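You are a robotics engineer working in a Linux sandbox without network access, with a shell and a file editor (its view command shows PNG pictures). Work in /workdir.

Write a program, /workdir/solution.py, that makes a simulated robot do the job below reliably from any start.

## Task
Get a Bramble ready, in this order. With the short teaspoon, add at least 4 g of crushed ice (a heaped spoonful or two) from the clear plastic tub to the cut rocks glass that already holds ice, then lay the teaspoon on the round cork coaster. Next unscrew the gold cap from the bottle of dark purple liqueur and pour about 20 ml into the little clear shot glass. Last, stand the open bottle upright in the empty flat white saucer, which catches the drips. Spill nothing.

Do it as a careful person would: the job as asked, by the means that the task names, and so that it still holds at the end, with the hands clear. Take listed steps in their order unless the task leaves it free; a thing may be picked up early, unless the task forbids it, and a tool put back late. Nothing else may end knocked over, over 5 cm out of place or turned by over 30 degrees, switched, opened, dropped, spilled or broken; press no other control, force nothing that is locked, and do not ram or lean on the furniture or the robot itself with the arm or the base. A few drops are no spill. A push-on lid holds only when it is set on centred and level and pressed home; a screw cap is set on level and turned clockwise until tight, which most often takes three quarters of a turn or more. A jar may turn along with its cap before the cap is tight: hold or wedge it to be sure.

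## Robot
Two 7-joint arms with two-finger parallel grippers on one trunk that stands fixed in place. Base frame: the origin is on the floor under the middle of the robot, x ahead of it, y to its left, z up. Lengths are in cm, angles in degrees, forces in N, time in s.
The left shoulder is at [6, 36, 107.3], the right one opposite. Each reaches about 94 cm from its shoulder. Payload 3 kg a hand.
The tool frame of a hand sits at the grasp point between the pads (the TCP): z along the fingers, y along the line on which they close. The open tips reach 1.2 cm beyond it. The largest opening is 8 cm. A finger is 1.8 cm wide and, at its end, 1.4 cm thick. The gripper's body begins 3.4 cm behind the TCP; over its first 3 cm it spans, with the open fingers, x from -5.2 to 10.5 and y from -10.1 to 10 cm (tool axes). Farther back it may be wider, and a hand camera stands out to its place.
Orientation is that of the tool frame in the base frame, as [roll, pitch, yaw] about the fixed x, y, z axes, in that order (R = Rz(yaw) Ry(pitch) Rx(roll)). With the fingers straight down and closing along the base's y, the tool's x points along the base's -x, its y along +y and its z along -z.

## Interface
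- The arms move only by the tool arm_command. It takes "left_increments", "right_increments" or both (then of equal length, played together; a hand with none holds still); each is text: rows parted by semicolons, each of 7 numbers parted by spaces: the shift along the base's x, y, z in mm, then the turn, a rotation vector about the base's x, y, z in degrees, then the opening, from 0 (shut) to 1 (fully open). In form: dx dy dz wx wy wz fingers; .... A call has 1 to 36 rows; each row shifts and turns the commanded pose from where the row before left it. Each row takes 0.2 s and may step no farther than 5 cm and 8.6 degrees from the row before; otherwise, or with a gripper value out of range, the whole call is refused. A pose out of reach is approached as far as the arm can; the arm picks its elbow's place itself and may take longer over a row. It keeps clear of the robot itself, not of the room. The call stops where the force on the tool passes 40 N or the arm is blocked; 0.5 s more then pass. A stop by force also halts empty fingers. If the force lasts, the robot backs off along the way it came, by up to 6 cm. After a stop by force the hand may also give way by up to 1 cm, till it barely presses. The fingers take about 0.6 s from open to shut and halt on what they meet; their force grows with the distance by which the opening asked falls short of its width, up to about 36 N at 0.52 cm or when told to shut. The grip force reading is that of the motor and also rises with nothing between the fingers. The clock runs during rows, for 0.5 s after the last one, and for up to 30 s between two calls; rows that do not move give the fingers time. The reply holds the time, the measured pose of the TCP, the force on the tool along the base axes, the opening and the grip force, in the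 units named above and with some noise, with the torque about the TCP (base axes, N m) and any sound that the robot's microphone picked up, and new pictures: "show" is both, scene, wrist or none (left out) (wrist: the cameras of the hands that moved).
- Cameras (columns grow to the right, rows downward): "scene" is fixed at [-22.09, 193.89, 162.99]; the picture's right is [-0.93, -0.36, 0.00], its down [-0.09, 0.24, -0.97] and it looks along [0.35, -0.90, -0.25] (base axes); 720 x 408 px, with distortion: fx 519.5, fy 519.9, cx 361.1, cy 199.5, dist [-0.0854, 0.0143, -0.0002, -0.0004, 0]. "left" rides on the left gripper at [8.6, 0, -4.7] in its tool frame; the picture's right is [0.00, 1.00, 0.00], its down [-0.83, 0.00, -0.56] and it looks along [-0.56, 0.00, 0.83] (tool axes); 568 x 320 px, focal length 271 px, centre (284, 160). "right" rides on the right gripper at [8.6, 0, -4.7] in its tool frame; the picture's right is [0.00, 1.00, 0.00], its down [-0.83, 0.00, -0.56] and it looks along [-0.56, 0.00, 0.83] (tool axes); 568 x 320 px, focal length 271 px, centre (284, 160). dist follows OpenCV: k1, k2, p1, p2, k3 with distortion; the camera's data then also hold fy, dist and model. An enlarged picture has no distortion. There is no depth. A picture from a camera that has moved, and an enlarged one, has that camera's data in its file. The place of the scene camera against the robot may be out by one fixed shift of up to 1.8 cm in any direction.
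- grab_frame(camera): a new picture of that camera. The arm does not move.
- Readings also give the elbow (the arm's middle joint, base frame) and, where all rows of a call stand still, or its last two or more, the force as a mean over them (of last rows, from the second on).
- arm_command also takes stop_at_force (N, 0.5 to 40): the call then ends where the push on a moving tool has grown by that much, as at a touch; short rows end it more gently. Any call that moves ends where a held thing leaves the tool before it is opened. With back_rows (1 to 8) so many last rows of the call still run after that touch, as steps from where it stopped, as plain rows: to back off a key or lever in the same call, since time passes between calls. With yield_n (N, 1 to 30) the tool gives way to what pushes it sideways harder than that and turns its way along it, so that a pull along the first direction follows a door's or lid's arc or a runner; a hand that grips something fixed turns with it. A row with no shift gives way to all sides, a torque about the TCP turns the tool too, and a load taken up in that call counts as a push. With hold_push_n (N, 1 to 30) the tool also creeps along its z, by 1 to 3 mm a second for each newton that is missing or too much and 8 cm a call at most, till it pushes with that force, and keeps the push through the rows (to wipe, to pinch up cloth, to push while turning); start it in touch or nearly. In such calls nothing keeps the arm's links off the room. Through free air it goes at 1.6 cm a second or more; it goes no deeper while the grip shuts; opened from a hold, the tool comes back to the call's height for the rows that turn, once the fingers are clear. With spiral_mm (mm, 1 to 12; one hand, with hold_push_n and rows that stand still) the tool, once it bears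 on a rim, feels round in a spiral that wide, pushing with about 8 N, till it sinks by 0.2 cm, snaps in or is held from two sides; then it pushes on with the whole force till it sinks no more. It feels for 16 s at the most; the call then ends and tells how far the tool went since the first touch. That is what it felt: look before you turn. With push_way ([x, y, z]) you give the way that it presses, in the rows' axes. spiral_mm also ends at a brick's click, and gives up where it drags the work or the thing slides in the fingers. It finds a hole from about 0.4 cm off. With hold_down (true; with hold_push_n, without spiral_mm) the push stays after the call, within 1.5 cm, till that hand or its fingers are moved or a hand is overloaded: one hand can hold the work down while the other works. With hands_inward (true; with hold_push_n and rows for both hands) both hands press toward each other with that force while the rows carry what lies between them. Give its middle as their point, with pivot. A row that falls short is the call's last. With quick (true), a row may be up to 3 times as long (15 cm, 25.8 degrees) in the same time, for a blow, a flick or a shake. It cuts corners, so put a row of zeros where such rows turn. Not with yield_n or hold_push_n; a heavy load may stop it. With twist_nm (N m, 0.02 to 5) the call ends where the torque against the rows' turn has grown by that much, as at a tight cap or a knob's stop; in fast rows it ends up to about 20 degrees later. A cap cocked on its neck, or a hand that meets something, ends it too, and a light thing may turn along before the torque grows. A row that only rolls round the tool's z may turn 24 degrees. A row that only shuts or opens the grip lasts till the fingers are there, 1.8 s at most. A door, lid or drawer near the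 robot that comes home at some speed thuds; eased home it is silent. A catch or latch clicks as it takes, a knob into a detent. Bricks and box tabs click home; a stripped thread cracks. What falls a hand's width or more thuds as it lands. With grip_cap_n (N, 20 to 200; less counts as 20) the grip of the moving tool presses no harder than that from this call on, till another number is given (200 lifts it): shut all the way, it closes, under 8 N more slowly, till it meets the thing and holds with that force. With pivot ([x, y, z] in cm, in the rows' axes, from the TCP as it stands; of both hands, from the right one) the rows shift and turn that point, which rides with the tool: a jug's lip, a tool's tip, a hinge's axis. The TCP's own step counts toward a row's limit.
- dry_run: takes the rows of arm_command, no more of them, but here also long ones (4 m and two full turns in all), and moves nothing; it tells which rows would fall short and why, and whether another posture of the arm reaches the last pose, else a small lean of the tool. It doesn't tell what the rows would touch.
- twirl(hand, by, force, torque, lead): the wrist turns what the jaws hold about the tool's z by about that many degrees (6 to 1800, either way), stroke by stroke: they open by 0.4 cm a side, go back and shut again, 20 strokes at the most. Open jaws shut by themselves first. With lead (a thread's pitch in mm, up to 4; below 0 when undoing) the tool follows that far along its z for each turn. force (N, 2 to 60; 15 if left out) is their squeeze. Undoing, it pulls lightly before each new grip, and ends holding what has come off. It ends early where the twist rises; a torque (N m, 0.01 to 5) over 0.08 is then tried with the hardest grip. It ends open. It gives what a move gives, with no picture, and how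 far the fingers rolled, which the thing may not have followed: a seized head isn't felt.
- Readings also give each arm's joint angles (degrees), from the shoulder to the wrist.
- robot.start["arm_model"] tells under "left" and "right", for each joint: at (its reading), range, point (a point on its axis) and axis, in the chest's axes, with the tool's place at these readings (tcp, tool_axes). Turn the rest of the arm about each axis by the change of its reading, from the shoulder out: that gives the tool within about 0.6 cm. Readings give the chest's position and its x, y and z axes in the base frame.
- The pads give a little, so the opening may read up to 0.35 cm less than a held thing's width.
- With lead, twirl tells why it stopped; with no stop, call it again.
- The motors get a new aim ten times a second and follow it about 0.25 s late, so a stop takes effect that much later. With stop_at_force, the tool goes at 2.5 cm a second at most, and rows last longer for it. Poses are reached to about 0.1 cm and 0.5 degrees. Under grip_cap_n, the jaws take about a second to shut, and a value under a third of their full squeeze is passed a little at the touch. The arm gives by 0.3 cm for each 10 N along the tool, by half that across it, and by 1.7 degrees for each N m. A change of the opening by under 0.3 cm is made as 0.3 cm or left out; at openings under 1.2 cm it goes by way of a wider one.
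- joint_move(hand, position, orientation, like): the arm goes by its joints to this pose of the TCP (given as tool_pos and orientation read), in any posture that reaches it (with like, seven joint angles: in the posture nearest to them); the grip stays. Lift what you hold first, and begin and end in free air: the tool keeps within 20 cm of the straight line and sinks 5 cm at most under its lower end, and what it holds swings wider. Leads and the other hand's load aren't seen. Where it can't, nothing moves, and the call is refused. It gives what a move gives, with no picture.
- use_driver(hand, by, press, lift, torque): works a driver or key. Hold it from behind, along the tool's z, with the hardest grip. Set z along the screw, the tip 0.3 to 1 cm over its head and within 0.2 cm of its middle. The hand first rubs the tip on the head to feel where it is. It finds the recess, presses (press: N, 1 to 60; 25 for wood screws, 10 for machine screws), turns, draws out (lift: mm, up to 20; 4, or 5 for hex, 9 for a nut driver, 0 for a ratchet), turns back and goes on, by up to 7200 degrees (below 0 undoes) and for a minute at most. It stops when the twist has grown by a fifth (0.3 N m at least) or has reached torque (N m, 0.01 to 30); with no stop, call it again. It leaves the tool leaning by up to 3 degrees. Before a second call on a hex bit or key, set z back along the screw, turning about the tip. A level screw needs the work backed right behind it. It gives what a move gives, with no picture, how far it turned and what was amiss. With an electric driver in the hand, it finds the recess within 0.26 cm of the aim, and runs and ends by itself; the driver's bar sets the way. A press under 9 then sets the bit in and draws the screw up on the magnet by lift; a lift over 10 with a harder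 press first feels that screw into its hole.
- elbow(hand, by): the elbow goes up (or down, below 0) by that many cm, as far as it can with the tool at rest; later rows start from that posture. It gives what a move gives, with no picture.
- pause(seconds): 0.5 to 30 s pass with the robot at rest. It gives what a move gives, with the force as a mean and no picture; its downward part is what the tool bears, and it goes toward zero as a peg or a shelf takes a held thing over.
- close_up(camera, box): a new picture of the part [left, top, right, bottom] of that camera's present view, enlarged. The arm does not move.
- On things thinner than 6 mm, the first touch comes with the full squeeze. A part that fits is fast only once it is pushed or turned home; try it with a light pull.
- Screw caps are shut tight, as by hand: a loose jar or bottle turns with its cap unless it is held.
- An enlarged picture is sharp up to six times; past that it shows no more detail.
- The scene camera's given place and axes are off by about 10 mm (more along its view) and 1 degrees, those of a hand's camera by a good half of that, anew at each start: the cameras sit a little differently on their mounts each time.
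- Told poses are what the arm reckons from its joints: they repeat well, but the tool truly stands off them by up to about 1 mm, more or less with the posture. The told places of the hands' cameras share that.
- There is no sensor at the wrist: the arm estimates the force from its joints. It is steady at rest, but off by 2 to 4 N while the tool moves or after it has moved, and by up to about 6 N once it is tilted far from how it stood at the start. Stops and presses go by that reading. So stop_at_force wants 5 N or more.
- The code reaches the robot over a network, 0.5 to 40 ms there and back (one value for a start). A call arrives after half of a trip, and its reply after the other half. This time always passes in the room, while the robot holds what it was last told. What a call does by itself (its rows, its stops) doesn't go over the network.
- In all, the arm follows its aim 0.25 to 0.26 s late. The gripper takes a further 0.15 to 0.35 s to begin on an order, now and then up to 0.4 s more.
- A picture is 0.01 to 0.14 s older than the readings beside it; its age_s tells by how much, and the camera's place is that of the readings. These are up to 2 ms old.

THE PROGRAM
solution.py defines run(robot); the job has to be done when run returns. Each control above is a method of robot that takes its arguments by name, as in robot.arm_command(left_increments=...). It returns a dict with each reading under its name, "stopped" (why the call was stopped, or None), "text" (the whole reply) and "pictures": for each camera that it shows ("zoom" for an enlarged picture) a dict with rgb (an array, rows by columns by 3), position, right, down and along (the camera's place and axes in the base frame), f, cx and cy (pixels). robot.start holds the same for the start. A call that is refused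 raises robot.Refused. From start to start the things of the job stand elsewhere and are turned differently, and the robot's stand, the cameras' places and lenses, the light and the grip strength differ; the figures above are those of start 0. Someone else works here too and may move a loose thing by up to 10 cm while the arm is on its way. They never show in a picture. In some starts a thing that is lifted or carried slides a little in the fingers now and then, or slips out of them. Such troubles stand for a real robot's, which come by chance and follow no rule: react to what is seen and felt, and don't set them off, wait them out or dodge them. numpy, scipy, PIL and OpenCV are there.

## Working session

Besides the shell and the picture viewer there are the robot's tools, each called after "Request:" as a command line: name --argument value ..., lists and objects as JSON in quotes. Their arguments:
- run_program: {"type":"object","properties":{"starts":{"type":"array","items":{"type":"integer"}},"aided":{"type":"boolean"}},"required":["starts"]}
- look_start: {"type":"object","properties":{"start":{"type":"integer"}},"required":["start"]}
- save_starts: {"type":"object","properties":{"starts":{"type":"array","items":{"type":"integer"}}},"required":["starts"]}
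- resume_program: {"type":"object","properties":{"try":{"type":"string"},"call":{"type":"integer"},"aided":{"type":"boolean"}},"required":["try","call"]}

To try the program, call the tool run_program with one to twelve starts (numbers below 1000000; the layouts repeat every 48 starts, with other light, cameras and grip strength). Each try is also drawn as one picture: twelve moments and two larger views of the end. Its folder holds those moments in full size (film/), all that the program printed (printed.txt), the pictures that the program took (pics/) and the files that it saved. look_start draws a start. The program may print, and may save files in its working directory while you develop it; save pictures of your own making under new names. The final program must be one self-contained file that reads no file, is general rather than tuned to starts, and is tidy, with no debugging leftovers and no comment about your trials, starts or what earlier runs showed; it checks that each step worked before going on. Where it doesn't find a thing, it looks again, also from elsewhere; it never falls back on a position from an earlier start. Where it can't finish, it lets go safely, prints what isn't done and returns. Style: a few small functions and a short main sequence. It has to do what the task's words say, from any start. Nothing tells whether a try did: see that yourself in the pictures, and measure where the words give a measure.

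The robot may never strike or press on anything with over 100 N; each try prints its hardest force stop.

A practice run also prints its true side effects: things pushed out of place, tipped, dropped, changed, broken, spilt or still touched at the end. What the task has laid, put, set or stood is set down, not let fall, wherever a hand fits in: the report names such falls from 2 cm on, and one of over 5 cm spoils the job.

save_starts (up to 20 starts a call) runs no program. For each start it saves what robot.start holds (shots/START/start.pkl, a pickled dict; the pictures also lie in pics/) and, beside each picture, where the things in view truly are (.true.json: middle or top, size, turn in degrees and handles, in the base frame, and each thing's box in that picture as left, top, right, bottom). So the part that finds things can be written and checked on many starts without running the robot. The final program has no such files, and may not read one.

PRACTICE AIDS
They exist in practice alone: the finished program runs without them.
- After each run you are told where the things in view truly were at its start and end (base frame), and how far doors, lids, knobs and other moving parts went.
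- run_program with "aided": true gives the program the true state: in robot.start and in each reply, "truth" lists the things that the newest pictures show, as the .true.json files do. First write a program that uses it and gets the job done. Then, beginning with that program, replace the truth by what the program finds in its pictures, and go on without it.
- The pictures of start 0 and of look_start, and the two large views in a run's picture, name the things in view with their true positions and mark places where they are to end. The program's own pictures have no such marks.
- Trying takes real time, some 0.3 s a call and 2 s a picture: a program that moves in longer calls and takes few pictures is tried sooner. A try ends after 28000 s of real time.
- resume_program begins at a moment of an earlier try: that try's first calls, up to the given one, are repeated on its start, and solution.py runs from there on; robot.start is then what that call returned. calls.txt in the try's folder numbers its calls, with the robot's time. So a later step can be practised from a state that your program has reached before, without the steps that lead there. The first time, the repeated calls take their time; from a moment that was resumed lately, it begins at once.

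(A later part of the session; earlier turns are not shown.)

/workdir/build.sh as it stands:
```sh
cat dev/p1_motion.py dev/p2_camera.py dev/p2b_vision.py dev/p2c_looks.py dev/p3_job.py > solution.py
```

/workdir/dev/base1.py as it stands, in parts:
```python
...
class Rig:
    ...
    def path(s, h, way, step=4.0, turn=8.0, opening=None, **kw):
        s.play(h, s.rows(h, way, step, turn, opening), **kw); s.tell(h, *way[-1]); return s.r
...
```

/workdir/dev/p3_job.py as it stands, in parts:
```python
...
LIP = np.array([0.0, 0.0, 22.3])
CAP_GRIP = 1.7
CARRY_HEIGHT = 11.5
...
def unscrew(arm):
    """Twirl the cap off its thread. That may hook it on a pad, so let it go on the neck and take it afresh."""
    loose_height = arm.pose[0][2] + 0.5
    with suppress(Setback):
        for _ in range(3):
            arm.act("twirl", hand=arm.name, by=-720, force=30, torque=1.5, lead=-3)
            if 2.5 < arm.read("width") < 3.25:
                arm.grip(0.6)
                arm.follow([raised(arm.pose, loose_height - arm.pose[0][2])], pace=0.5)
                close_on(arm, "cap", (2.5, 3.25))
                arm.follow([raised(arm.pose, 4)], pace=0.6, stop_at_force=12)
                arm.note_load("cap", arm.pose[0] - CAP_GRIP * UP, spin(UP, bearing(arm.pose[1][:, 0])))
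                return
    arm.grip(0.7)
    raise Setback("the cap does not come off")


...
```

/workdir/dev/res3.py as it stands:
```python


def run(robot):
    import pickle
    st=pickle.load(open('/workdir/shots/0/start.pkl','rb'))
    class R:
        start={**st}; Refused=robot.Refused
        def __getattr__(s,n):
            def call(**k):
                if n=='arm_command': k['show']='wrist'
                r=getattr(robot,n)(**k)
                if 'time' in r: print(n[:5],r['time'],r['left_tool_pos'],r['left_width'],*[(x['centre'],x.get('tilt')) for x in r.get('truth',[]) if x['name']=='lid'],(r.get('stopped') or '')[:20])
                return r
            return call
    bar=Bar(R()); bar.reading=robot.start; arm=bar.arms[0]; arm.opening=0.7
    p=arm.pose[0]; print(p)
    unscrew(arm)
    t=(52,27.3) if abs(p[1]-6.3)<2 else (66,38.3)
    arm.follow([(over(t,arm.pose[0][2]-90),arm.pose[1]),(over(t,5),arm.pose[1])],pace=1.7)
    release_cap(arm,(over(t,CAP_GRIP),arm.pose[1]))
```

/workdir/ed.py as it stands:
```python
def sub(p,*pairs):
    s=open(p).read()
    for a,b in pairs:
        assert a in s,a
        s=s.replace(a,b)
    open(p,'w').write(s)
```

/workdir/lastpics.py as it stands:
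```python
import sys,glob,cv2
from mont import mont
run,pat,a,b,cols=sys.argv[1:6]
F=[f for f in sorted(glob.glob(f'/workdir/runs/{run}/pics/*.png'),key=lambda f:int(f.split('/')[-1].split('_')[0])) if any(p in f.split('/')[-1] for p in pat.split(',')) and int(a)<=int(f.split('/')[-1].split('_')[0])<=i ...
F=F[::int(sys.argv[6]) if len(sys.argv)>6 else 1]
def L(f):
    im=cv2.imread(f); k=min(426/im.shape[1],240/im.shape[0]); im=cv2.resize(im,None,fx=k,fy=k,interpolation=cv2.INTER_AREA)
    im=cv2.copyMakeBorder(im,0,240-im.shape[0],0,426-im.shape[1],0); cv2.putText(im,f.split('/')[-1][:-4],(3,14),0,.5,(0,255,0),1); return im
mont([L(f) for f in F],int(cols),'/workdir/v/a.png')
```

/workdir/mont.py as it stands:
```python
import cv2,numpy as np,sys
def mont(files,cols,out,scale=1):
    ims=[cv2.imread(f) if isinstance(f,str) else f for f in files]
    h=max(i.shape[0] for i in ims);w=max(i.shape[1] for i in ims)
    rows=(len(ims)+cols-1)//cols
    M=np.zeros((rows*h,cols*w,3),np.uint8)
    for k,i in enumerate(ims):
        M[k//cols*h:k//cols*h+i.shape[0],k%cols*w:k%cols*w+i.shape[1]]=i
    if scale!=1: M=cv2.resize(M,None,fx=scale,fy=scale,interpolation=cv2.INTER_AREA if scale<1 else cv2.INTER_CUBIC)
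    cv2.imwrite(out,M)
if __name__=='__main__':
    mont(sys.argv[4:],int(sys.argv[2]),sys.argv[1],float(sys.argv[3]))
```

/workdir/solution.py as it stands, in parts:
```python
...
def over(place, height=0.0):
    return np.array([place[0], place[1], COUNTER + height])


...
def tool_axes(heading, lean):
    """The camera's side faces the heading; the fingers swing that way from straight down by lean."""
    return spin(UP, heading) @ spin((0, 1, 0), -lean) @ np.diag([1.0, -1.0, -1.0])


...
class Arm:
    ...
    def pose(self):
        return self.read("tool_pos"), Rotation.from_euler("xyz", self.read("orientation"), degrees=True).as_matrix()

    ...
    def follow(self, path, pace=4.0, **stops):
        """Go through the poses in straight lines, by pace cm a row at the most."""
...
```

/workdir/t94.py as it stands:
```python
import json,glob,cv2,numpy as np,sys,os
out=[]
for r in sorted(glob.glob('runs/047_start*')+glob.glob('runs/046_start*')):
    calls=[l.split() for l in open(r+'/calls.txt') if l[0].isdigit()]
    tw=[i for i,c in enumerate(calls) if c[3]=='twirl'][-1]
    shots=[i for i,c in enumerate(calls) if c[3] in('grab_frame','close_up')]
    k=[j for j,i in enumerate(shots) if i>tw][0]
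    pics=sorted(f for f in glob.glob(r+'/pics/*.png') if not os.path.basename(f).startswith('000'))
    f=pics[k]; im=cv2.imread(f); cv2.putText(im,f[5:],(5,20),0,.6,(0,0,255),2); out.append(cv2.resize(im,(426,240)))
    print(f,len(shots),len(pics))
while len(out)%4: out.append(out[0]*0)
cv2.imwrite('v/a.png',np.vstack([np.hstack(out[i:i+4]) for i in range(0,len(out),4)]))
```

Request:
resume_program --try "047_start101" --call 285 --aided true

```text
start 101: the program crashed; ended at 416 s after 7 calls; force stops 0; side effects: liqueur is still touched; liqueur/cap is still touched; picture: runs/058_start101/film.png
truly, at the start (base frame, cm): teaspoon middle [48.9, 21.9, 90.7], turned 149.0 degrees; ice tub middle [67.0, 20.0, 94.3], turned 90.0 degrees; cut rocks glass middle [64.4, 2.1, 94.8], turned 146.0 degrees; spare coaster middle [58.6, 36.8, 90.3], turned -115.0 degrees; blackberry liqueur bottle middle [50.0, -17.7, 101.1], turned -164.0 degrees; shot glass middle [56.5, -7.9, 93.0], turned -162.0 degrees; lemon slice dish middle [54.8, -42.8, 90.9], turned -60.0 degrees; lid middle [50.0, -17.7, 111.6], turned -164.0 degrees
truly, at the end (base frame, cm): teaspoon middle [58.6, 37.5, 91.2], turned -80.0 degrees; ice tub middle [67.2, 19.9, 94.3], turned 90.0 degrees; cut rocks glass middle [64.4, 2.1, 94.8], turned 146.0 degrees; spare coaster middle [58.6, 36.8, 90.3], turned -115.0 degrees; blackberry liqueur bottle middle [50.1, 6.3, 101.9], turned 175.0 degrees; shot glass middle [56.5, -7.9, 93.0], turned -162.0 degrees; lemon slice dish middle [54.8, -42.8, 90.9], turned -60.0 degrees; lid middle [52.3, 27.3, 94.1], turned 162.0 degrees; berry bowl middle [80.5, 46.5, 92.4], turned 90.0 degrees; stemmed bell jigger middle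 [88.5, 32.3, 97.3], turned 90.0 degrees; bar mat middle [88.8, 13.0, 90.5], turned 90.0 degrees; copper measure middle [90.0, 40.5, 93.8], turned 90.0 degrees; ice scoop middle [92.3, 17.8, 93.3], turned -96.0 degrees; spirit measure middle [79.5, -22.5, 95.4], turned 90.0 degrees
[ 49.94   6.31 112.61]
twirl 402.8 [50.06, 6.29, 113.46] 2.98 ([50.0, 6.2, 113.3], 0) it has come off its 
arm_c 403.7 [49.97, 6.24, 113.44] 4.77 ([50.1, 6.4, 112.7], 1) 
arm_c 404.4 [49.97, 6.25, 113.14] 4.77 ([50.1, 6.4, 112.7], 1) 
arm_c 406.2 [49.99, 6.26, 113.12] 2.96 ([50.1, 6.4, 112.7], 1) 
arm_c 408.4 [50.04, 6.28, 117.15] 2.96 ([50.1, 6.4, 116.7], 0) 
arm_c 414.3 [51.96, 27.32, 95.03] 2.96 ([52.0, 27.4, 94.6], 1) 
arm_c 415.7 [52.18, 27.23, 94.55] 2.96 ([52.3, 27.3, 94.1], 3) stopped in row 1 (le
Traceback (most recent call last):
  File "solution.py", line 1557, in run
    release_cap(arm,(over(t,CAP_GRIP),arm.pose[1]))
    ~~~~~~~~~~~^^^^^^^^^^^^^^^^^^^^^^^^^^^^^^^^^^^^
  File "solution.py", line 1328, in release_cap
    set_down(arm, pose, 0.6)
    ~~~~~~~~^^^^^^^^^^^^^^^^
  File "solution.py", line 961, in set_down
    touch_down(arm, pose)
    ~~~~~~~~~~^^^^^^^^^^^
  File "solution.py", line 949, in touch_down
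    arm.follow([raised(pose, 1.5)], pace=2.0, stop_at_force=15)
    ~~~~~~~~~~^^^^^^^^^^^^^^^^^^^^^^^^^^^^^^^^^^^^^^^^^^^^^^^^^
  File "solution.py", line 357, in follow
    raise Setback(f"the {self.name} arm did not get there: {stopped or 'it fell short'}")
<run_path>.Setback: the left arm did not get there: stopped in row 1 (left hand): the force on the tool changed by as much as was asked; the commanded pose now lies on the row's line, as far along as the tool got
```

```bash
cd /workdir && python3 - <<'E'
from ed import sub
sub('dev/p3_job.py',('arm.pose[0][2] + 0.5\n    with','arm.pose[0][2] + 0.7\n    with'),('CAP_GRIP = 1.7','CAP_GRIP = 1.8'))
sub('dev/res3.py',('''    arm.follow([(over(t,arm.pose[0][2]-90),arm.pose[1]),(over(t,5),arm.pose[1])],pace=1.7)''',
'''    A=tool_axes(169 if t[0]==52 else 122,0)
    arm.follow([(over(t,arm.pose[0][2]-90),A),(over(t,5),A)],pace=1.7)'''))
E
bash build.sh; cat dev/res3.py >> solution.py
```

```text
(no output)
```

Request:
resume_program --try "047_start101" --call 285 --aided true

```text
start 101: the program ran to its end; ended at 429 s after 14 calls; force stops 0; side effects: liqueur is still touched; picture: runs/059_start101/film.png
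truly, at the start (base frame, cm): teaspoon middle [48.9, 21.9, 90.7], turned 149.0 degrees; ice tub middle [67.0, 20.0, 94.3], turned 90.0 degrees; cut rocks glass middle [64.4, 2.1, 94.8], turned 146.0 degrees; spare coaster middle [58.6, 36.8, 90.3], turned -115.0 degrees; blackberry liqueur bottle middle [50.0, -17.7, 101.1], turned -164.0 degrees; shot glass middle [56.5, -7.9, 93.0], turned -162.0 degrees; lemon slice dish middle [54.8, -42.8, 90.9], turned -60.0 degrees; lid middle [50.0, -17.7, 111.6], turned -164.0 degrees
truly, at the end (base frame, cm): teaspoon middle [58.6, 37.5, 91.2], turned -80.0 degrees; ice tub middle [67.0, 20.0, 94.3], turned 90.0 degrees; cut rocks glass middle [64.4, 2.1, 94.8], turned 146.0 degrees; spare coaster middle [58.6, 36.8, 90.3], turned -115.0 degrees; blackberry liqueur bottle middle [50.1, 6.3, 101.9], turned 175.0 degrees; shot glass middle [56.5, -7.9, 93.0], turned -162.0 degrees; lemon slice dish middle [54.8, -42.8, 90.9], turned -60.0 degrees; lid middle [52.2, 27.3, 91.0], turned 92.0 degrees; berry bowl middle [80.5, 46.5, 92.4], turned 90.0 degrees; stemmed bell jigger middle [88.5, 32.3, 97.3], turned 90.0 degrees; bar mat middle [88.8, 13.0, 90.5], turned 90.0 degrees; copper measure middle [90.0, 40.5, 93.8], turned 90.0 degrees; ice scoop middle [92.3, 17.8, 93.3], turned -96.0 degrees; spirit measure middle [79.5, -22.5, 95.4], turned 90.0 degrees
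[ 49.94   6.31 112.61]
twirl 402.8 [50.06, 6.29, 113.46] 2.98 ([50.0, 6.2, 113.3], 0) it has come off its 
arm_c 403.7 [49.97, 6.24, 113.44] 4.77 ([50.1, 6.4, 112.7], 1) 
arm_c 404.4 [49.97, 6.26, 113.34] 4.77 ([50.1, 6.4, 112.7], 1) 
arm_c 406.2 [49.99, 6.26, 113.33] 2.94 ([50.1, 6.4, 112.7], 1) 
arm_c 408.4 [50.06, 6.23, 117.36] 2.94 ([50.1, 6.4, 116.7], 1) 
arm_c 414.5 [51.97, 27.39, 95.02] 2.94 ([52.1, 27.4, 94.4], 0) 
arm_c 415.7 [51.98, 27.25, 93.28] 2.94 ([52.1, 27.2, 92.7], 0) 
arm_c 419.7 [52.05, 27.28, 91.61] 2.94 ([52.2, 27.3, 91.0], 0) stopped in row 17 (l
arm_c 420.7 [52.06, 27.28, 91.6] 4.85 ([52.2, 27.3, 91.0], 0) 
arm_c 423.6 [52.01, 27.27, 93.37] 4.85 ([52.2, 27.3, 91.0], 0) 
arm_c 425.1 [52.02, 27.28, 94.84] 4.85 ([52.2, 27.3, 91.0], 0) 
arm_c 426.7 [52.03, 27.28, 94.82] 0.0 ([52.2, 27.3, 91.0], 0) 
arm_c 428.0 [52.0, 27.28, 94.79] 4.78 ([52.2, 27.3, 91.0], 0) 
arm_c 428.9 [52.04, 27.28, 96.31] 4.78 ([52.2, 27.3, 91.0], 0)
```

Request:
resume_program --try "044_start75" --call 241 --aided true

```text
start 75: the program ran to its end; ended at 356 s after 14 calls; force stops 0; side effects: liqueur is still touched; picture: runs/060_start75/film.png
truly, at the start (base frame, cm): teaspoon middle [55.3, 13.8, 90.7], turned 54.0 degrees; ice tub middle [72.0, 20.0, 94.3], turned 90.0 degrees; cut rocks glass middle [72.3, 1.0, 94.8], turned 69.0 degrees; spare coaster middle [57.2, 28.9, 90.3], turned -41.0 degrees; blackberry liqueur bottle middle [74.2, -17.5, 101.1], turned -5.0 degrees; shot glass middle [62.9, -14.5, 93.0], turned -22.0 degrees; lemon slice dish middle [63.7, -35.7, 90.9], turned 14.0 degrees; lid middle [74.2, -17.5, 111.6], turned -5.0 degrees
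truly, at the end (base frame, cm): teaspoon middle [57.3, 29.6, 91.2], turned -100.0 degrees; ice tub middle [72.0, 20.0, 94.3], turned 90.0 degrees; cut rocks glass middle [72.3, 1.0, 94.8], turned 69.0 degrees; spare coaster middle [57.2, 28.9, 90.3], turned -41.0 degrees; blackberry liqueur bottle middle [58.1, 2.2, 101.9], turned -6.0 degrees; lid middle [66.0, 38.2, 91.0], turned -157.0 degrees; blackberry middle [83.1, 45.1, 92.4], turned -72.0 degrees; blackberry middle [83.1, 47.9, 92.4], turned -141.0 degrees; blackberry middle [85.5, 43.7, 92.4], turned -30.0 degrees; blackberry middle [85.5, 46.5, 92.4], turned 150.0 degrees; berry bowl middle [85.5, 46.5, 92.4], turned 90.0 degrees; blackberry middle [85.5, 49.3, 92.4], turned 150.0 degrees; blackberry middle [87.9, 45.1, 92.5], turned 39.0 degrees; blackberry middle [87.9, 47.9, 92.5], turned 108.0 degrees; stemmed bell jigger middle [93.5, 32.3, 97.3], turned 90.0 degrees; copper measure middle [95.0, 40.5, 93.8], turned 90.0 degrees
[ 58.14   2.22 112.48]
twirl 328.5 [58.17, 2.18, 113.35] 3.01 ([58.2, 2.1, 113.2], 1) it has come off its 
arm_c 329.6 [58.18, 2.18, 113.34] 4.8 ([58.1, 2.2, 112.7], 0) 
arm_c 330.3 [58.1, 2.14, 113.22] 4.8 ([58.1, 2.2, 112.7], 0) 
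arm_c 332.0 [58.12, 2.13, 113.23] 2.96 ([58.2, 2.2, 112.7], 0) 
arm_c 334.1 [58.17, 2.17, 117.18] 2.96 ([58.2, 2.2, 116.7], 0) 
arm_c 341.8 [66.06, 38.26, 95.05] 2.96 ([66.1, 38.2, 94.5], 0) 
arm_c 343.1 [65.97, 38.28, 93.36] 2.96 ([66.0, 38.2, 92.8], 0) 
arm_c 347.4 [66.07, 38.29, 91.51] 2.96 ([66.1, 38.2, 91.0], 0) stopped in row 19 (l
arm_c 348.5 [65.97, 38.25, 91.51] 4.77 ([66.0, 38.2, 91.0], 0) 
arm_c 351.4 [65.99, 38.24, 93.26] 4.77 ([66.0, 38.2, 91.0], 0) 
arm_c 352.9 [66.02, 38.26, 94.68] 4.77 ([66.0, 38.2, 91.0], 0) 
arm_c 354.3 [66.04, 38.25, 94.77] 0.0 ([66.0, 38.2, 91.0], 0) 
arm_c 355.4 [66.0, 38.25, 94.73] 4.83 ([66.0, 38.2, 91.0], 0) 
arm_c 356.3 [66.02, 38.24, 96.2] 4.83 ([66.0, 38.2, 91.0], 0)
```

```bash
cd /workdir && bash build.sh && cp solution.py final_v4.py && awk 'length>120' solution.py; wc -l solution.py; python3 -m pyflakes solution.py 2>&1 | head; python3 -c "import solution"; diff final_v3.py final_v4.py; grep -n "open(\|pickle\|truth" solution.py
```

```text
1537 solution.py
python3.13: No module named pyflakes
1198a1199
> CAP_GRIP = 1.8
1291a1293,1294
>     """Twirl the cap off its thread. That may hook it on a pad, so let it go on the neck and take it afresh."""
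>     loose_height = arm.pose[0][2] + 0.7
1296c1299,1301
<                 arm.opening = 0.0
---
>                 arm.grip(0.6)
>                 arm.follow([raised(arm.pose, loose_height - arm.pose[0][2])], pace=0.5)
>                 close_on(arm, "cap", (2.5, 3.25))
1298c1303
<                 arm.note_load("cap", arm.pose[0] - 1.5 * UP, spin(UP, bearing(arm.pose[1][:, 0])))
---
>                 arm.note_load("cap", arm.pose[0] - CAP_GRIP * UP, spin(UP, bearing(arm.pose[1][:, 0])))
1319a1325,1338
> def release_cap(arm, pose):
>     """Set the cap down, and shut the fingers just above it to feel whether it has clung to a pad."""
>     for _ in range(4):
>         set_down(arm, pose, 0.6)
>         arm.follow([raised(arm.pose, 1.4)], pace=0.3)
>         arm.grip(0.0)
>         if arm.read("width") < 1:
>             arm.grip(0.6)
>             arm.follow([raised(arm.pose, 1.5)], pace=1.0)
>             return
>         arm.note_load("cap", *arm.load_pose)
>     raise Setback("the cap clings to the fingers")
> 
> 
1325c1344
<     poses = [(over(spot, 1.5 + lean / 40), tool_axes(bearing(spot - arm.shoulder) + turn, lean))
---
>     poses = [(over(spot, CAP_GRIP + lean / 40), tool_axes(bearing(spot - arm.shoulder) + turn, lean))
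1333,1334c1352
<     set_down(arm, poses[index], 0.6)
<     arm.follow([raised(arm.pose, 3)], pace=1.0)
---
>     release_cap(arm, poses[index])
```

Request:
run_program --starts '[109,110,111,112,113,114,115,116,117,118,119,120]'

```text
start 109: the program ran to its end; ended at 392 s after 321 calls; force stops 0; side effects: none; picture: runs/061_start109/film.png
truly, at the start (base frame, cm): teaspoon middle [51.3, 24.0, 90.7], turned -86.0 degrees; ice tub middle [72.0, 30.0, 94.3], turned 90.0 degrees; cut rocks glass middle [66.0, 14.2, 94.8], turned -177.0 degrees; spare coaster middle [54.2, 38.7, 90.3], turned -164.0 degrees; blackberry liqueur bottle middle [68.0, -10.6, 101.1], turned 23.0 degrees; shot glass middle [56.3, 7.8, 93.0], turned 65.0 degrees; lemon slice dish middle [58.6, -38.8, 90.9], turned 173.0 degrees; lid middle [68.0, -10.6, 111.6], turned 23.0 degrees; steel shaker middle [89.5, -22.5, 99.8], turned 90.0 degrees; bar spoon middle [81.6, -29.5, 91.4], turned 91.0 degrees; spirit measure middle [84.5, -12.5, 95.4], turned 90.0 degrees
truly, at the end (base frame, cm): teaspoon middle [54.6, 39.4, 91.2], turned -98.0 degrees; ice tub middle [72.0, 30.0, 94.3], turned 90.0 degrees; cut rocks glass middle [66.0, 14.2, 94.8], turned -177.0 degrees; spare coaster middle [54.4, 38.6, 90.3], turned -163.0 degrees; blackberry liqueur bottle middle [58.5, -38.6, 101.6], turned -27.0 degrees; shot glass middle [56.3, 7.8, 93.0], turned 65.0 degrees; lemon slice dish middle [58.6, -38.8, 90.9], turned 173.0 degrees; lemon half middle [58.0, -70.0, 94.0], turned 140.0 degrees
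Done: the ice is in, and 20 ml are poured.

start 110: the program ran to its end; ended at 426 s after 350 calls; force stops 0; side effects: none; picture: runs/061_start110/film.png
truly, at the start (base frame, cm): teaspoon middle [54.2, 17.9, 90.7], turned -149.0 degrees; ice tub middle [72.0, 30.0, 94.3], turned 90.0 degrees; cut rocks glass middle [70.3, 12.7, 94.8], turned 104.0 degrees; spare coaster middle [55.9, 33.9, 90.3], turned -44.0 degrees; blackberry liqueur bottle middle [67.8, -3.3, 101.1], turned -110.0 degrees; shot glass middle [58.1, 7.4, 93.0], turned -139.0 degrees; lemon slice dish middle [60.7, -27.5, 90.9], turned -27.0 degrees; lid middle [67.8, -3.3, 111.6], turned -110.0 degrees
truly, at the end (base frame, cm): teaspoon middle [55.7, 34.4, 91.2], turned -61.0 degrees; ice tub middle [72.0, 30.0, 94.3], turned 90.0 degrees; cut rocks glass middle [70.3, 12.7, 94.8], turned 104.0 degrees; spare coaster middle [55.9, 33.9, 90.3], turned -44.0 degrees; blackberry liqueur bottle middle [60.5, -27.4, 101.6], turned -156.0 degrees; shot glass middle [58.1, 7.4, 93.0], turned -139.0 degrees; lemon slice dish middle [60.7, -27.5, 90.9], turned -27.0 degrees; lemon half middle [58.0, -70.0, 94.0], turned 140.0 degrees
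Done: the ice is in, and 20 ml are poured.

start 111: the program ran to its end; ended at 402 s after 306 calls; force stops 0; side effects: none; picture: runs/061_start111/film.png
truly, at the start (base frame, cm): teaspoon middle [54.6, 12.5, 90.7], turned -49.0 degrees; ice tub middle [72.0, 25.0, 94.3], turned 90.0 degrees; cut rocks glass middle [70.9, 0.5, 94.8], turned -93.0 degrees; spare coaster middle [59.0, 34.7, 90.3], turned -178.0 degrees; blackberry liqueur bottle middle [73.2, -20.1, 101.1], turned -148.0 degrees; shot glass middle [62.1, -3.2, 93.0], turned -78.0 degrees; lemon slice dish middle [64.5, -33.4, 90.9], turned -179.0 degrees; lid middle [73.2, -20.1, 111.6], turned -148.0 degrees; steel shaker middle [89.5, -27.5, 99.8], turned 90.0 degrees; bar spoon middle [81.6, -34.5, 91.4], turned 91.0 degrees; spirit measure middle [84.5, -17.5, 95.4], turned 90.0 degrees
truly, at the end (base frame, cm): teaspoon middle [58.8, 35.4, 91.2], turned -80.0 degrees; ice tub middle [72.0, 25.0, 94.3], turned 90.0 degrees; cut rocks glass middle [70.9, 0.5, 94.8], turned -93.0 degrees; spare coaster middle [58.9, 34.7, 90.3], turned -178.0 degrees; blackberry liqueur bottle middle [63.2, -32.9, 101.6], turned -167.0 degrees; shot glass middle [62.1, -3.2, 93.0], turned -78.0 degrees; lemon slice dish middle [64.5, -33.4, 90.9], turned -179.0 degrees; lemon half middle [58.0, -75.0, 94.0], turned 140.0 degrees
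Done: the ice is in, and 19 ml are poured.

start 112: the program ran to its end; ended at 455 s after 354 calls; force stops 0; side effects: none; picture: runs/061_start112/film.png
truly, at the start (base frame, cm): teaspoon middle [57.0, 28.0, 90.7], turned -180.0 degrees; ice tub middle [72.0, 30.0, 94.3], turned 90.0 degrees; cut rocks glass middle [66.7, 12.2, 94.8], turned -159.0 degrees; spare coaster middle [62.0, 47.3, 90.3], turned 60.0 degrees; blackberry liqueur bottle middle [74.3, -4.7, 101.1], turned -11.0 degrees; shot glass middle [57.2, 7.7, 93.0], turned 101.0 degrees; lemon slice dish middle [60.9, -24.7, 90.9], turned 100.0 degrees; lid middle [74.3, -4.7, 111.6], turned -11.0 degrees
truly, at the end (base frame, cm): teaspoon middle [61.7, 49.0, 91.1], turned -81.0 degrees; ice tub middle [72.0, 30.0, 94.3], turned 90.0 degrees; cut rocks glass middle [66.7, 12.2, 94.8], turned -159.0 degrees; spare coaster middle [62.1, 47.0, 90.3], turned 61.0 degrees; blackberry liqueur bottle middle [60.6, -24.6, 101.6], turned 46.0 degrees; shot glass middle [57.2, 7.7, 93.0], turned 101.0 degrees; lemon slice dish middle [60.9, -24.7, 90.9], turned 100.0 degrees; lemon half middle [58.0, -70.0, 94.0], turned 140.0 degrees
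Done: the ice is in, and 19 ml are poured.

start 113: the program ran to its end; ended at 432 s after 341 calls; force stops 0; side effects: none; picture: runs/061_start113/film.png
truly, at the start (base frame, cm): teaspoon middle [56.3, 23.3, 90.7], turned 146.0 degrees; ice tub middle [72.0, 30.0, 94.3], turned 90.0 degrees; cut rocks glass middle [71.6, 9.8, 94.8], turned 155.0 degrees; spare coaster middle [62.3, 47.4, 90.3], turned 82.0 degrees; blackberry liqueur bottle middle [56.8, -7.1, 101.1], turned 87.0 degrees; shot glass middle [57.7, 6.0, 93.0], turned -129.0 degrees; lemon slice dish middle [60.8, -23.8, 90.9], turned -10.0 degrees; lid middle [56.8, -7.1, 111.6], turned 87.0 degrees; steel shaker middle [89.5, -22.5, 99.8], turned 90.0 degrees
truly, at the end (base frame, cm): teaspoon middle [61.9, 48.2, 91.2], turned -60.0 degrees; ice tub middle [72.0, 30.0, 94.3], turned 90.0 degrees; cut rocks glass middle [71.6, 9.8, 94.8], turned 155.0 degrees; spare coaster middle [62.3, 47.4, 90.3], turned 82.0 degrees; blackberry liqueur bottle middle [60.6, -23.6, 101.6], turned 104.0 degrees; shot glass middle [57.7, 6.0, 93.0], turned -129.0 degrees; lemon slice dish middle [60.8, -23.8, 90.9], turned -10.0 degrees; lemon half middle [58.0, -70.0, 94.0], turned 140.0 degrees
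Done: the ice is in, and 20 ml are poured.

start 114: the program ran to its end; ended at 386 s after 306 calls; force stops 0; side effects: none; picture: runs/061_start114/film.png
truly, at the start (base frame, cm): teaspoon middle [57.5, 21.0, 90.7], turned -92.0 degrees; ice tub middle [77.0, 30.0, 94.3], turned 90.0 degrees; cut rocks glass middle [68.1, 10.8, 94.8], turned -134.0 degrees; spare coaster middle [59.5, 38.5, 90.3], turned 46.0 degrees; blackberry liqueur bottle middle [75.2, -12.6, 101.1], turned 0.0 degrees; shot glass middle [65.9, -2.4, 93.0], turned 141.0 degrees; lemon slice dish middle [68.2, -29.6, 90.9], turned -37.0 degrees; lid middle [75.2, -12.6, 111.6], turned -1.0 degrees
truly, at the end (base frame, cm): teaspoon middle [59.9, 38.9, 91.2], turned -102.0 degrees; ice tub middle [77.0, 30.0, 94.3], turned 90.0 degrees; cut rocks glass middle [68.1, 10.8, 94.8], turned -134.0 degrees; spare coaster middle [59.9, 38.4, 90.3], turned 44.0 degrees; blackberry liqueur bottle middle [68.1, -29.4, 101.6], turned -46.0 degrees; shot glass middle [65.9, -2.4, 93.0], turned 141.0 degrees; lemon slice dish middle [68.2, -29.6, 90.9], turned -37.0 degrees
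truly, parts that move: cat's switch slides from 0 (shut) to 8 (open) mm: 0 at the start, 0 to 0 on the way, 0 at the end
Done: the ice is in, and 21 ml are poured.

start 115: the program ran to its end; ended at 385 s after 313 calls; force stops 0; side effects: none; picture: runs/061_start115/film.png
truly, at the start (base frame, cm): teaspoon middle [46.0, 29.0, 90.7], turned 92.0 degrees; ice tub middle [67.0, 30.0, 94.3], turned 90.0 degrees; cut rocks glass middle [65.1, 8.6, 94.8], turned 90.0 degrees; spare coaster middle [58.6, 48.8, 90.3], turned -140.0 degrees; blackberry liqueur bottle middle [54.2, -13.7, 101.1], turned 147.0 degrees; shot glass middle [51.6, 3.4, 93.0], turned -18.0 degrees; lemon slice dish middle [55.7, -29.4, 90.9], turned -112.0 degrees; lid middle [54.2, -13.7, 111.6], turned 147.0 degrees
truly, at the end (base frame, cm): teaspoon middle [58.5, 49.4, 91.2], turned -80.0 degrees; ice tub middle [67.0, 30.0, 94.3], turned 90.0 degrees; cut rocks glass middle [65.1, 8.6, 94.8], turned 89.0 degrees; spare coaster middle [58.6, 48.8, 90.3], turned -140.0 degrees; blackberry liqueur bottle middle [55.5, -29.2, 101.6], turned 116.0 degrees; shot glass middle [51.6, 3.4, 93.0], turned -18.0 degrees; lemon slice dish middle [55.7, -29.4, 90.9], turned -112.0 degrees; lemon half middle [53.0, -70.0, 94.0], turned 140.0 degrees; lemon half middle [59.0, -61.5, 94.0], turned -170.0 degrees
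Done: the ice is in, and 21 ml are poured.

start 116: the program ran to its end; ended at 394 s after 338 calls; force stops 0; side effects: none; picture: runs/061_start116/film.png
truly, at the start (base frame, cm): teaspoon middle [59.7, 17.0, 90.7], turned 60.0 degrees; ice tub middle [77.0, 25.0, 94.3], turned 90.0 degrees; cut rocks glass middle [76.4, 5.6, 94.8], turned 145.0 degrees; spare coaster middle [59.8, 36.8, 90.3], turned 118.0 degrees; blackberry liqueur bottle middle [57.9, -10.5, 101.1], turned 177.0 degrees; shot glass middle [69.8, -7.7, 93.0], turned 9.0 degrees; lemon slice dish middle [65.7, -32.7, 90.9], turned -40.0 degrees; lid middle [57.9, -10.5, 111.6], turned 177.0 degrees
truly, at the end (base frame, cm): teaspoon middle [59.7, 37.4, 91.2], turned -81.0 degrees; ice tub middle [77.0, 25.0, 94.3], turned 90.0 degrees; cut rocks glass middle [76.4, 5.6, 94.8], turned 145.0 degrees; spare coaster middle [59.7, 36.8, 90.3], turned 118.0 degrees; blackberry liqueur bottle middle [65.6, -32.5, 101.6], turned 118.0 degrees; shot glass middle [69.8, -7.7, 93.0], turned 9.0 degrees; lemon slice dish middle [65.7, -32.7, 90.9], turned -40.0 degrees
Done: the ice is in, and 20 ml are poured.

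start 117: the program ran to its end; ended at 379 s after 314 calls; force stops 0; side effects: none; picture: runs/061_start117/film.png
truly, at the start (base frame, cm): teaspoon middle [48.4, 17.1, 90.7], turned -75.0 degrees; ice tub middle [65.8, 21.2, 94.3], turned -91.0 degrees; cut rocks glass middle [68.0, 6.3, 94.8], turned -174.0 degrees; spare coaster middle [51.4, 40.0, 90.3], turned -36.0 degrees; blackberry liqueur bottle middle [66.9, -17.2, 101.1], turned 111.0 degrees; shot glass middle [60.8, -5.4, 93.0], turned 25.0 degrees; lemon slice dish middle [51.6, -39.7, 90.9], turned -64.0 degrees; lid middle [66.9, -17.2, 111.6], turned 111.0 degrees
truly, at the end (base frame, cm): teaspoon middle [52.0, 39.7, 91.2], turned 160.0 degrees; ice tub middle [65.8, 21.2, 94.3], turned -91.0 degrees; cut rocks glass middle [68.0, 6.3, 94.8], turned -174.0 degrees; spare coaster middle [51.4, 39.9, 90.3], turned -37.0 degrees; blackberry liqueur bottle middle [51.1, -38.7, 101.6], turned 91.0 degrees; shot glass middle [60.8, -5.4, 93.0], turned 25.0 degrees; lemon slice dish middle [51.6, -39.7, 90.9], turned -64.0 degrees; lemon half middle [53.0, -75.0, 94.0], turned 140.0 degrees; lemon half middle [59.0, -66.5, 94.0], turned -170.0 degrees
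truly, parts that move: second bar drawer unit drawer slides from 0 (shut) to 475 (open) mm: 0 at the start, 0 to 0 on the way, 0 at the end
Done: the ice is in, and 20 ml are poured.

start 118: the program ran to its end; ended at 442 s after 330 calls; force stops 0; side effects: none; picture: runs/061_start118/film.png
truly, at the start (base frame, cm): teaspoon middle [53.8, 21.5, 90.7], turned -104.0 degrees; ice tub middle [72.0, 25.0, 94.3], turned 90.0 degrees; cut rocks glass middle [65.7, 7.8, 94.8], turned -86.0 degrees; spare coaster middle [57.2, 43.0, 90.3], turned 106.0 degrees; blackberry liqueur bottle middle [67.7, -14.1, 101.1], turned 112.0 degrees; shot glass middle [60.0, -1.5, 93.0], turned -15.0 degrees; lemon slice dish middle [56.0, -47.8, 90.9], turned 130.0 degrees; lid middle [67.7, -14.1, 111.6], turned 112.0 degrees
truly, at the end (base frame, cm): teaspoon middle [57.0, 43.6, 91.2], turned -101.0 degrees; ice tub middle [72.0, 25.0, 94.3], turned 90.0 degrees; cut rocks glass middle [65.7, 7.8, 94.8], turned -86.0 degrees; spare coaster middle [56.8, 43.1, 90.3], turned 107.0 degrees; blackberry liqueur bottle middle [55.0, -48.1, 101.6], turned 59.0 degrees; shot glass middle [60.0, -1.5, 93.0], turned -15.0 degrees; lemon slice dish middle [56.0, -47.8, 90.9], turned 130.0 degrees; lemon half middle [58.0, -75.0, 94.0], turned 140.0 degrees
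truly, parts that move: cat's switch slides from 0 (shut) to 8 (open) mm: 0 at the start, 0 to 0 on the way, 0 at the end; top bar drawer unit drawer slides from 0 (shut) to 475 (open) mm: 0 at the start, 0 to 0 on the way, 0 at the end
Done: the ice is in, and 20 ml are poured.

start 119: the program ran to its end; ended at 418 s after 345 calls; force stops 0; side effects: none; picture: runs/061_start119/film.png
truly, at the start (base frame, cm): teaspoon middle [56.8, 27.5, 90.7], turned -85.0 degrees; ice tub middle [77.0, 30.0, 94.3], turned 90.0 degrees; cut rocks glass middle [76.7, 13.7, 94.8], turned 127.0 degrees; spare coaster middle [67.2, 48.8, 90.3], turned 27.0 degrees; blackberry liqueur bottle middle [75.4, 0.2, 101.1], turned -50.0 degrees; shot glass middle [61.5, 8.1, 93.0], turned -150.0 degrees; lemon slice dish middle [61.5, -27.1, 90.9], turned -7.0 degrees; lid middle [75.4, 0.2, 111.6], turned -50.0 degrees
truly, at the end (base frame, cm): teaspoon middle [66.7, 49.8, 91.2], turned -60.0 degrees; ice tub middle [77.0, 30.0, 94.3], turned 90.0 degrees; cut rocks glass middle [76.7, 13.7, 94.8], turned 127.0 degrees; spare coaster middle [67.2, 48.8, 90.3], turned 27.0 degrees; blackberry liqueur bottle middle [61.3, -27.2, 101.6], turned -79.0 degrees; shot glass middle [61.5, 8.1, 93.0], turned -150.0 degrees; lemon slice dish middle [61.5, -27.1, 90.9], turned -6.0 degrees
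truly, parts that move: top bar drawer unit drawer slides from 0 (shut) to 475 (open) mm: 0 at the start, 0 to 0 on the way, 0 at the end; right glass cupboard door turns from 0 (shut) to 108 (open) degrees: 0 at the start, 0 to 0 on the way, 0 at the end
Setback: the saucer has been moved.
Done: the ice is in, and 21 ml are poured.

start 120: the program ran to its end; ended at 476 s after 405 calls; force stops 0; side effects: none; picture: runs/061_start120/film.png
truly, at the start (base frame, cm): teaspoon middle [53.6, 16.4, 90.7], turned -116.0 degrees; ice tub middle [72.0, 25.0, 94.3], turned 90.0 degrees; cut rocks glass middle [71.2, 9.5, 94.8], turned -164.0 degrees; spare coaster middle [58.6, 30.3, 90.3], turned 94.0 degrees; blackberry liqueur bottle middle [64.8, -5.5, 101.1], turned -106.0 degrees; shot glass middle [56.3, 3.2, 93.0], turned -46.0 degrees; lemon slice dish middle [63.8, -44.1, 90.9], turned 51.0 degrees; lid middle [64.8, -5.5, 111.6], turned -106.0 degrees
truly, at the end (base frame, cm): teaspoon middle [58.6, 31.0, 91.2], turned -81.0 degrees; ice tub middle [72.0, 25.0, 94.3], turned 90.0 degrees; cut rocks glass middle [71.2, 9.5, 94.8], turned -164.0 degrees; spare coaster middle [58.7, 30.3, 90.3], turned 94.0 degrees; blackberry liqueur bottle middle [63.9, -43.8, 101.6], turned -175.0 degrees; shot glass middle [56.3, 3.2, 93.0], turned -46.0 degrees; lemon slice dish middle [63.8, -44.1, 90.9], turned 51.0 degrees; lemon half middle [58.0, -75.0, 94.0], turned 140.0 degrees
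Done: the ice is in, and 21 ml are poured.
```

```bash
cd /workdir && sed -i "s#glob.glob('runs/047_start\*')+glob.glob('runs/046_start\*')#glob.glob('runs/'+sys.argv[1]+'_start*')#" t94.py && python3 t94.py 061 >/dev/null && cp v/a.png v/b.png && python3 level.py 061; cp v/a.png v/c.png; cat level.py | head -40
```

```text
109 dz 0.51 fit 0.62 [ 3.3  7.6 10.2 12.6 15.  16.7 17.9 19.2 20.1] ['20']
110 dz -0.13 fit 0.73 [ 7.2  8.3  8.3 11.4 13.  15.8 17.9 19.7 20.6] ['20']
111 dz -0.13 fit 0.67 [ 5.8  7.2  9.5 11.  14.2 15.  17.1 18.4 19.2] ['19']
112 dz 0.24 fit 0.72 [ 2.6  6.1  9.1 11.  12.6 14.6 16.3 18.4 19.2] ['19']
113 dz -0.16 fit 0.82 [ 9.1 10.6 12.6 13.4 14.2 15.  17.1 19.2 21. ] ['20']
114 dz -0.53 fit 0.61 [ 8.7  4.4  8.3 11.  12.6 14.6 17.1 19.7 20.6] ['21']
115 dz -0.51 fit 0.81 [ 9.1 11.  12.6 13.4 15.  15.4 17.9 20.6 21. ] ['21']
116 dz 0.11 fit 0.78 [ 4.7  8.3 11.  13.  14.2 16.7 17.1 19.2 19.2] ['20']
117 dz -0.31 fit 0.59 [ 2.3  6.9 10.6 12.6 14.6 15.8 17.5 19.7 19.7] ['20']
118 dz 0.76 fit 0.68 [ 6.1  8.3 10.2 12.2 15.4 17.1 18.8 20.1 21. ] ['20']
119 dz 0.31 fit 0.77 [ 4.7  8.  10.2 11.4 13.4 15.8 17.5 18.4 20.1] ['21']
120 dz 0.18 fit 0.81 [11.4 12.6 13.8 15.4 15.4 16.3 17.1 18.8 20.1] ['21']
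"""python3 level.py run-prefix : measures the level again from the saved close-ups, with the glass fitted in 3D"""
import json,glob,copy,sys,re
from sh import *
S,arms=load('044_start75'); P0=S[-1]['P']
for a in arms.values(): a.camera_error=np.zeros(6)
def pic(f):
    d=json.load(open(f[:-4]+'.json'))
    P=copy.copy(P0); P.rgb=cv2.imread(f)[:,:,::-1].copy(); P.focal=d['f']; P.middle=np.array([d['cx'],d['cy']])
    P.told=np.array(d['position']),np.array([d['right'],d['down'],d['along']]); P.tool=P.told[1].T@CAMERA_AXES; P.in_front=np.zeros((0,4)); return P
ims=[]
for r in sorted(glob.glob(f'/workdir/runs/{sys.argv[1]}_start*'),key=lambda x:int(x.split('start')[1])):
    k=int(r.split('start')[1]); F=sorted(glob.glob(r+'/pics/*zoom.png'),key=lambda f:int(f.split('/')[-1].split('_')[0])); P=[pic(f) for f in F]
    P=[p for p in P if np.linalg.norm(p.told[0]-P[-1].told[0])<.3 and p.rgb.shape==P[-1].rgb.shape and abs(p.middle-P[-1].middle).max()<6]
    p=P[1]; ray=np.array([(p.rgb.shape[1]/2-p.middle[0])/p.focal,(p.rgb.shape[0]/2-p.middle[1])/p.focal,1])@p.told[1]
    from io_ import things
    try: g=things(k%48)['shot glass']['centre']
    except Exception: g=json.load(open('/workdir/v/glass.json'))[str(k%48)]
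    pos,sc=shifted([p],'shot glass',over(g),np.eye(3),(1,1,.8),.2)
    dz=pos[2]-COUNTER
    V=[]
    for q in P: q.told=(q.told[0]-dz*UP,q.told[1])
    bg=wall_brightness(P[1],pos)
    V=[millilitres(liquid_depth(bg-wall_brightness(q,pos))) for q in P[-9:]]
    print(k,'dz %.2f fit %.2f'%(dz,sc),np.round(V,1),re.findall(r'(\d+) ml',open(r+'/printed.txt').read()))
    q=P[-1]; im=q.rgb.copy(); side=np.cross(UP,toward(bearing(q.told[0]-pos)))
    for ml,c in((15,(255,0,0)),(20,(0,255,0)),(25,(255,0,0))):
        d=DEPTHS[np.argmin(abs(millilitres(DEPTHS)-ml))]
        for s in(-1,1):
            a,b=q.pixels(np.array([over(pos,GLASS_FLOOR+d)+s*w*side for w in(1.6+.13*d,3.2)])).astype(int); cv2.line(im,tuple(a.tolist()),tuple(b.tolist()),c,1)
    c=q.pixels(over(pos,3.2)); h=q.focal*4.2/np.linalg.norm(q.told[0]-pos)*1.15
    M=np.float32([[-150/h,0,150+150*c[0]/h],[0,-150/h,150+150*c[1]/h]])
    ims.append(lab(cv2.warpAffine(im,M,(300,300),flags=cv2.INTER_CUBIC),str(k)))
mont(ims,6,'/workdir/v/a.png')
```

View /workdir/v/b.png

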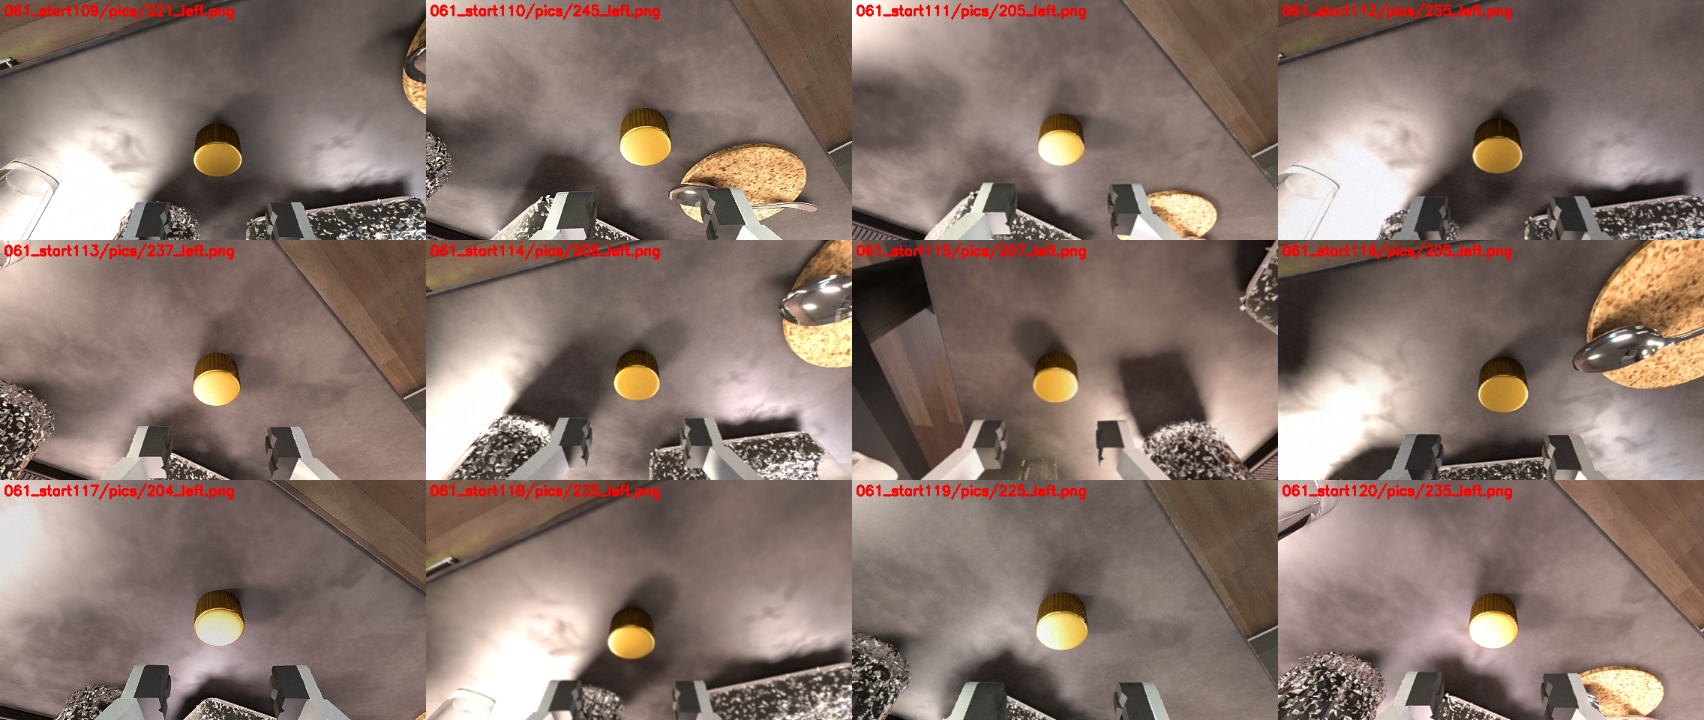

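View /workdir/v/c.png

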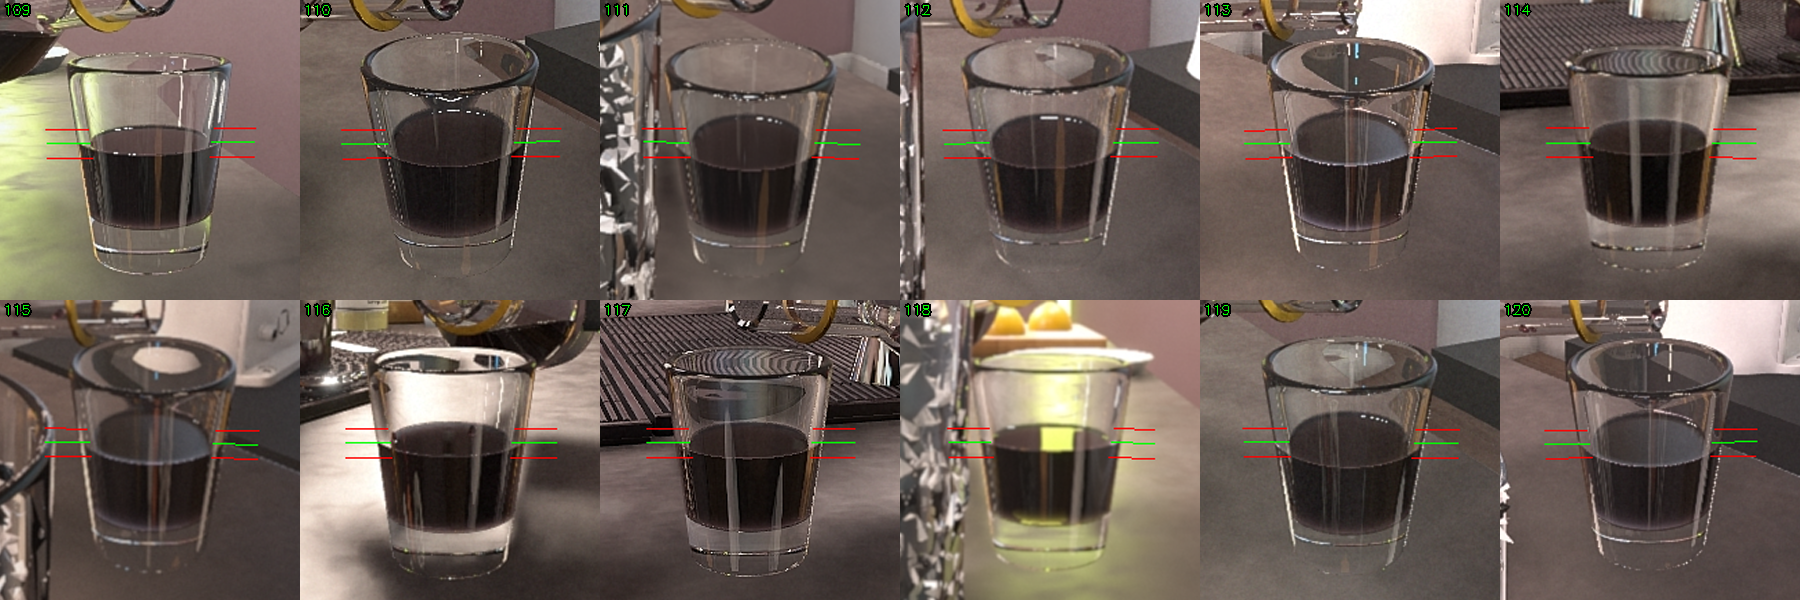

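```bash
cd /workdir && cat > t96.py <<'E'
"""spoon over the rocks glass: before and after each tipping"""
import json,glob,cv2,numpy as np,sys,os
rows=[]
for r in sorted(glob.glob('runs/'+sys.argv[1]+'_start*'),key=lambda x:int(x.split('start')[1])):
    calls=[l.split() for l in open(r+'/calls.txt') if l[0].isdigit()]
    tw=[i for i,c in enumerate(calls) if c[3]=='twirl'][0]
    shots=[i for i,c in enumerate(calls) if c[3] in('grab_frame','close_up')]
    pics=sorted((f for f in glob.glob(r+'/pics/*.png') if not os.path.basename(f).startswith('000')),key=lambda f:int(os.path.basename(f).split('_')[0]))
    out=[]
    for p in [i for i,c in enumerate(calls[:tw]) if c[3]=='pause']:
        k=[j for j,i in enumerate(shots) if i>p][0]
        for f in pics[k-1:k+1]:
            im=cv2.imread(f)[30:240,190:380].copy(); cv2.putText(im,r.split('start')[1],(3,16),0,.6,(0,255,0),2); out.append(im)
    print(r,len(out)//2,'tips')
    rows+=out
while len(rows)%8: rows.append(rows[0]*0)
cv2.imwrite('v/a.png',np.vstack([np.hstack(rows[i:i+8]) for i in range(0,len(rows),8)]))
E
python3 t96.py 061 | tr '\n' ';'; cp v/a.png v/b.png; python3 - <<'E'
import cv2,glob,numpy as np
out=[]
for r in sorted(glob.glob('/workdir/runs/061_start*')):
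    f=sorted(glob.glob(r+'/film/*'))[-1] if 0 else r+'/film.png'
    im=cv2.imread(f)[740:985,90:640].copy(); cv2.putText(im,r.split('start')[1],(3,16),0,.6,(0,255,0),2); out.append(im)
cv2.imwrite('/workdir/v/c.png',np.vstack([np.hstack(out[i:i+3]) for i in range(0,len(out),3)]))
E
ls runs/061_start119/pics | grep png | tail -9 | tr '\n' ' '; python3 lastpics.py 061_start119 left,right 340 600 4
```

```text
runs/061_start109 2 tips;runs/061_start110 2 tips;runs/061_start111 2 tips;runs/061_start112 2 tips;runs/061_start113 2 tips;runs/061_start114 2 tips;runs/061_start115 2 tips;runs/061_start116 2 tips;runs/061_start117 2 tips;runs/061_start118 2 tips;runs/061_start119 2 tips;runs/061_start120 2 tips;324_zoom.png 326_zoom.png 328_zoom.png 331_zoom.png 345_left.png 360_left.png 365_right.png 372_right.png 373_left.png 
```

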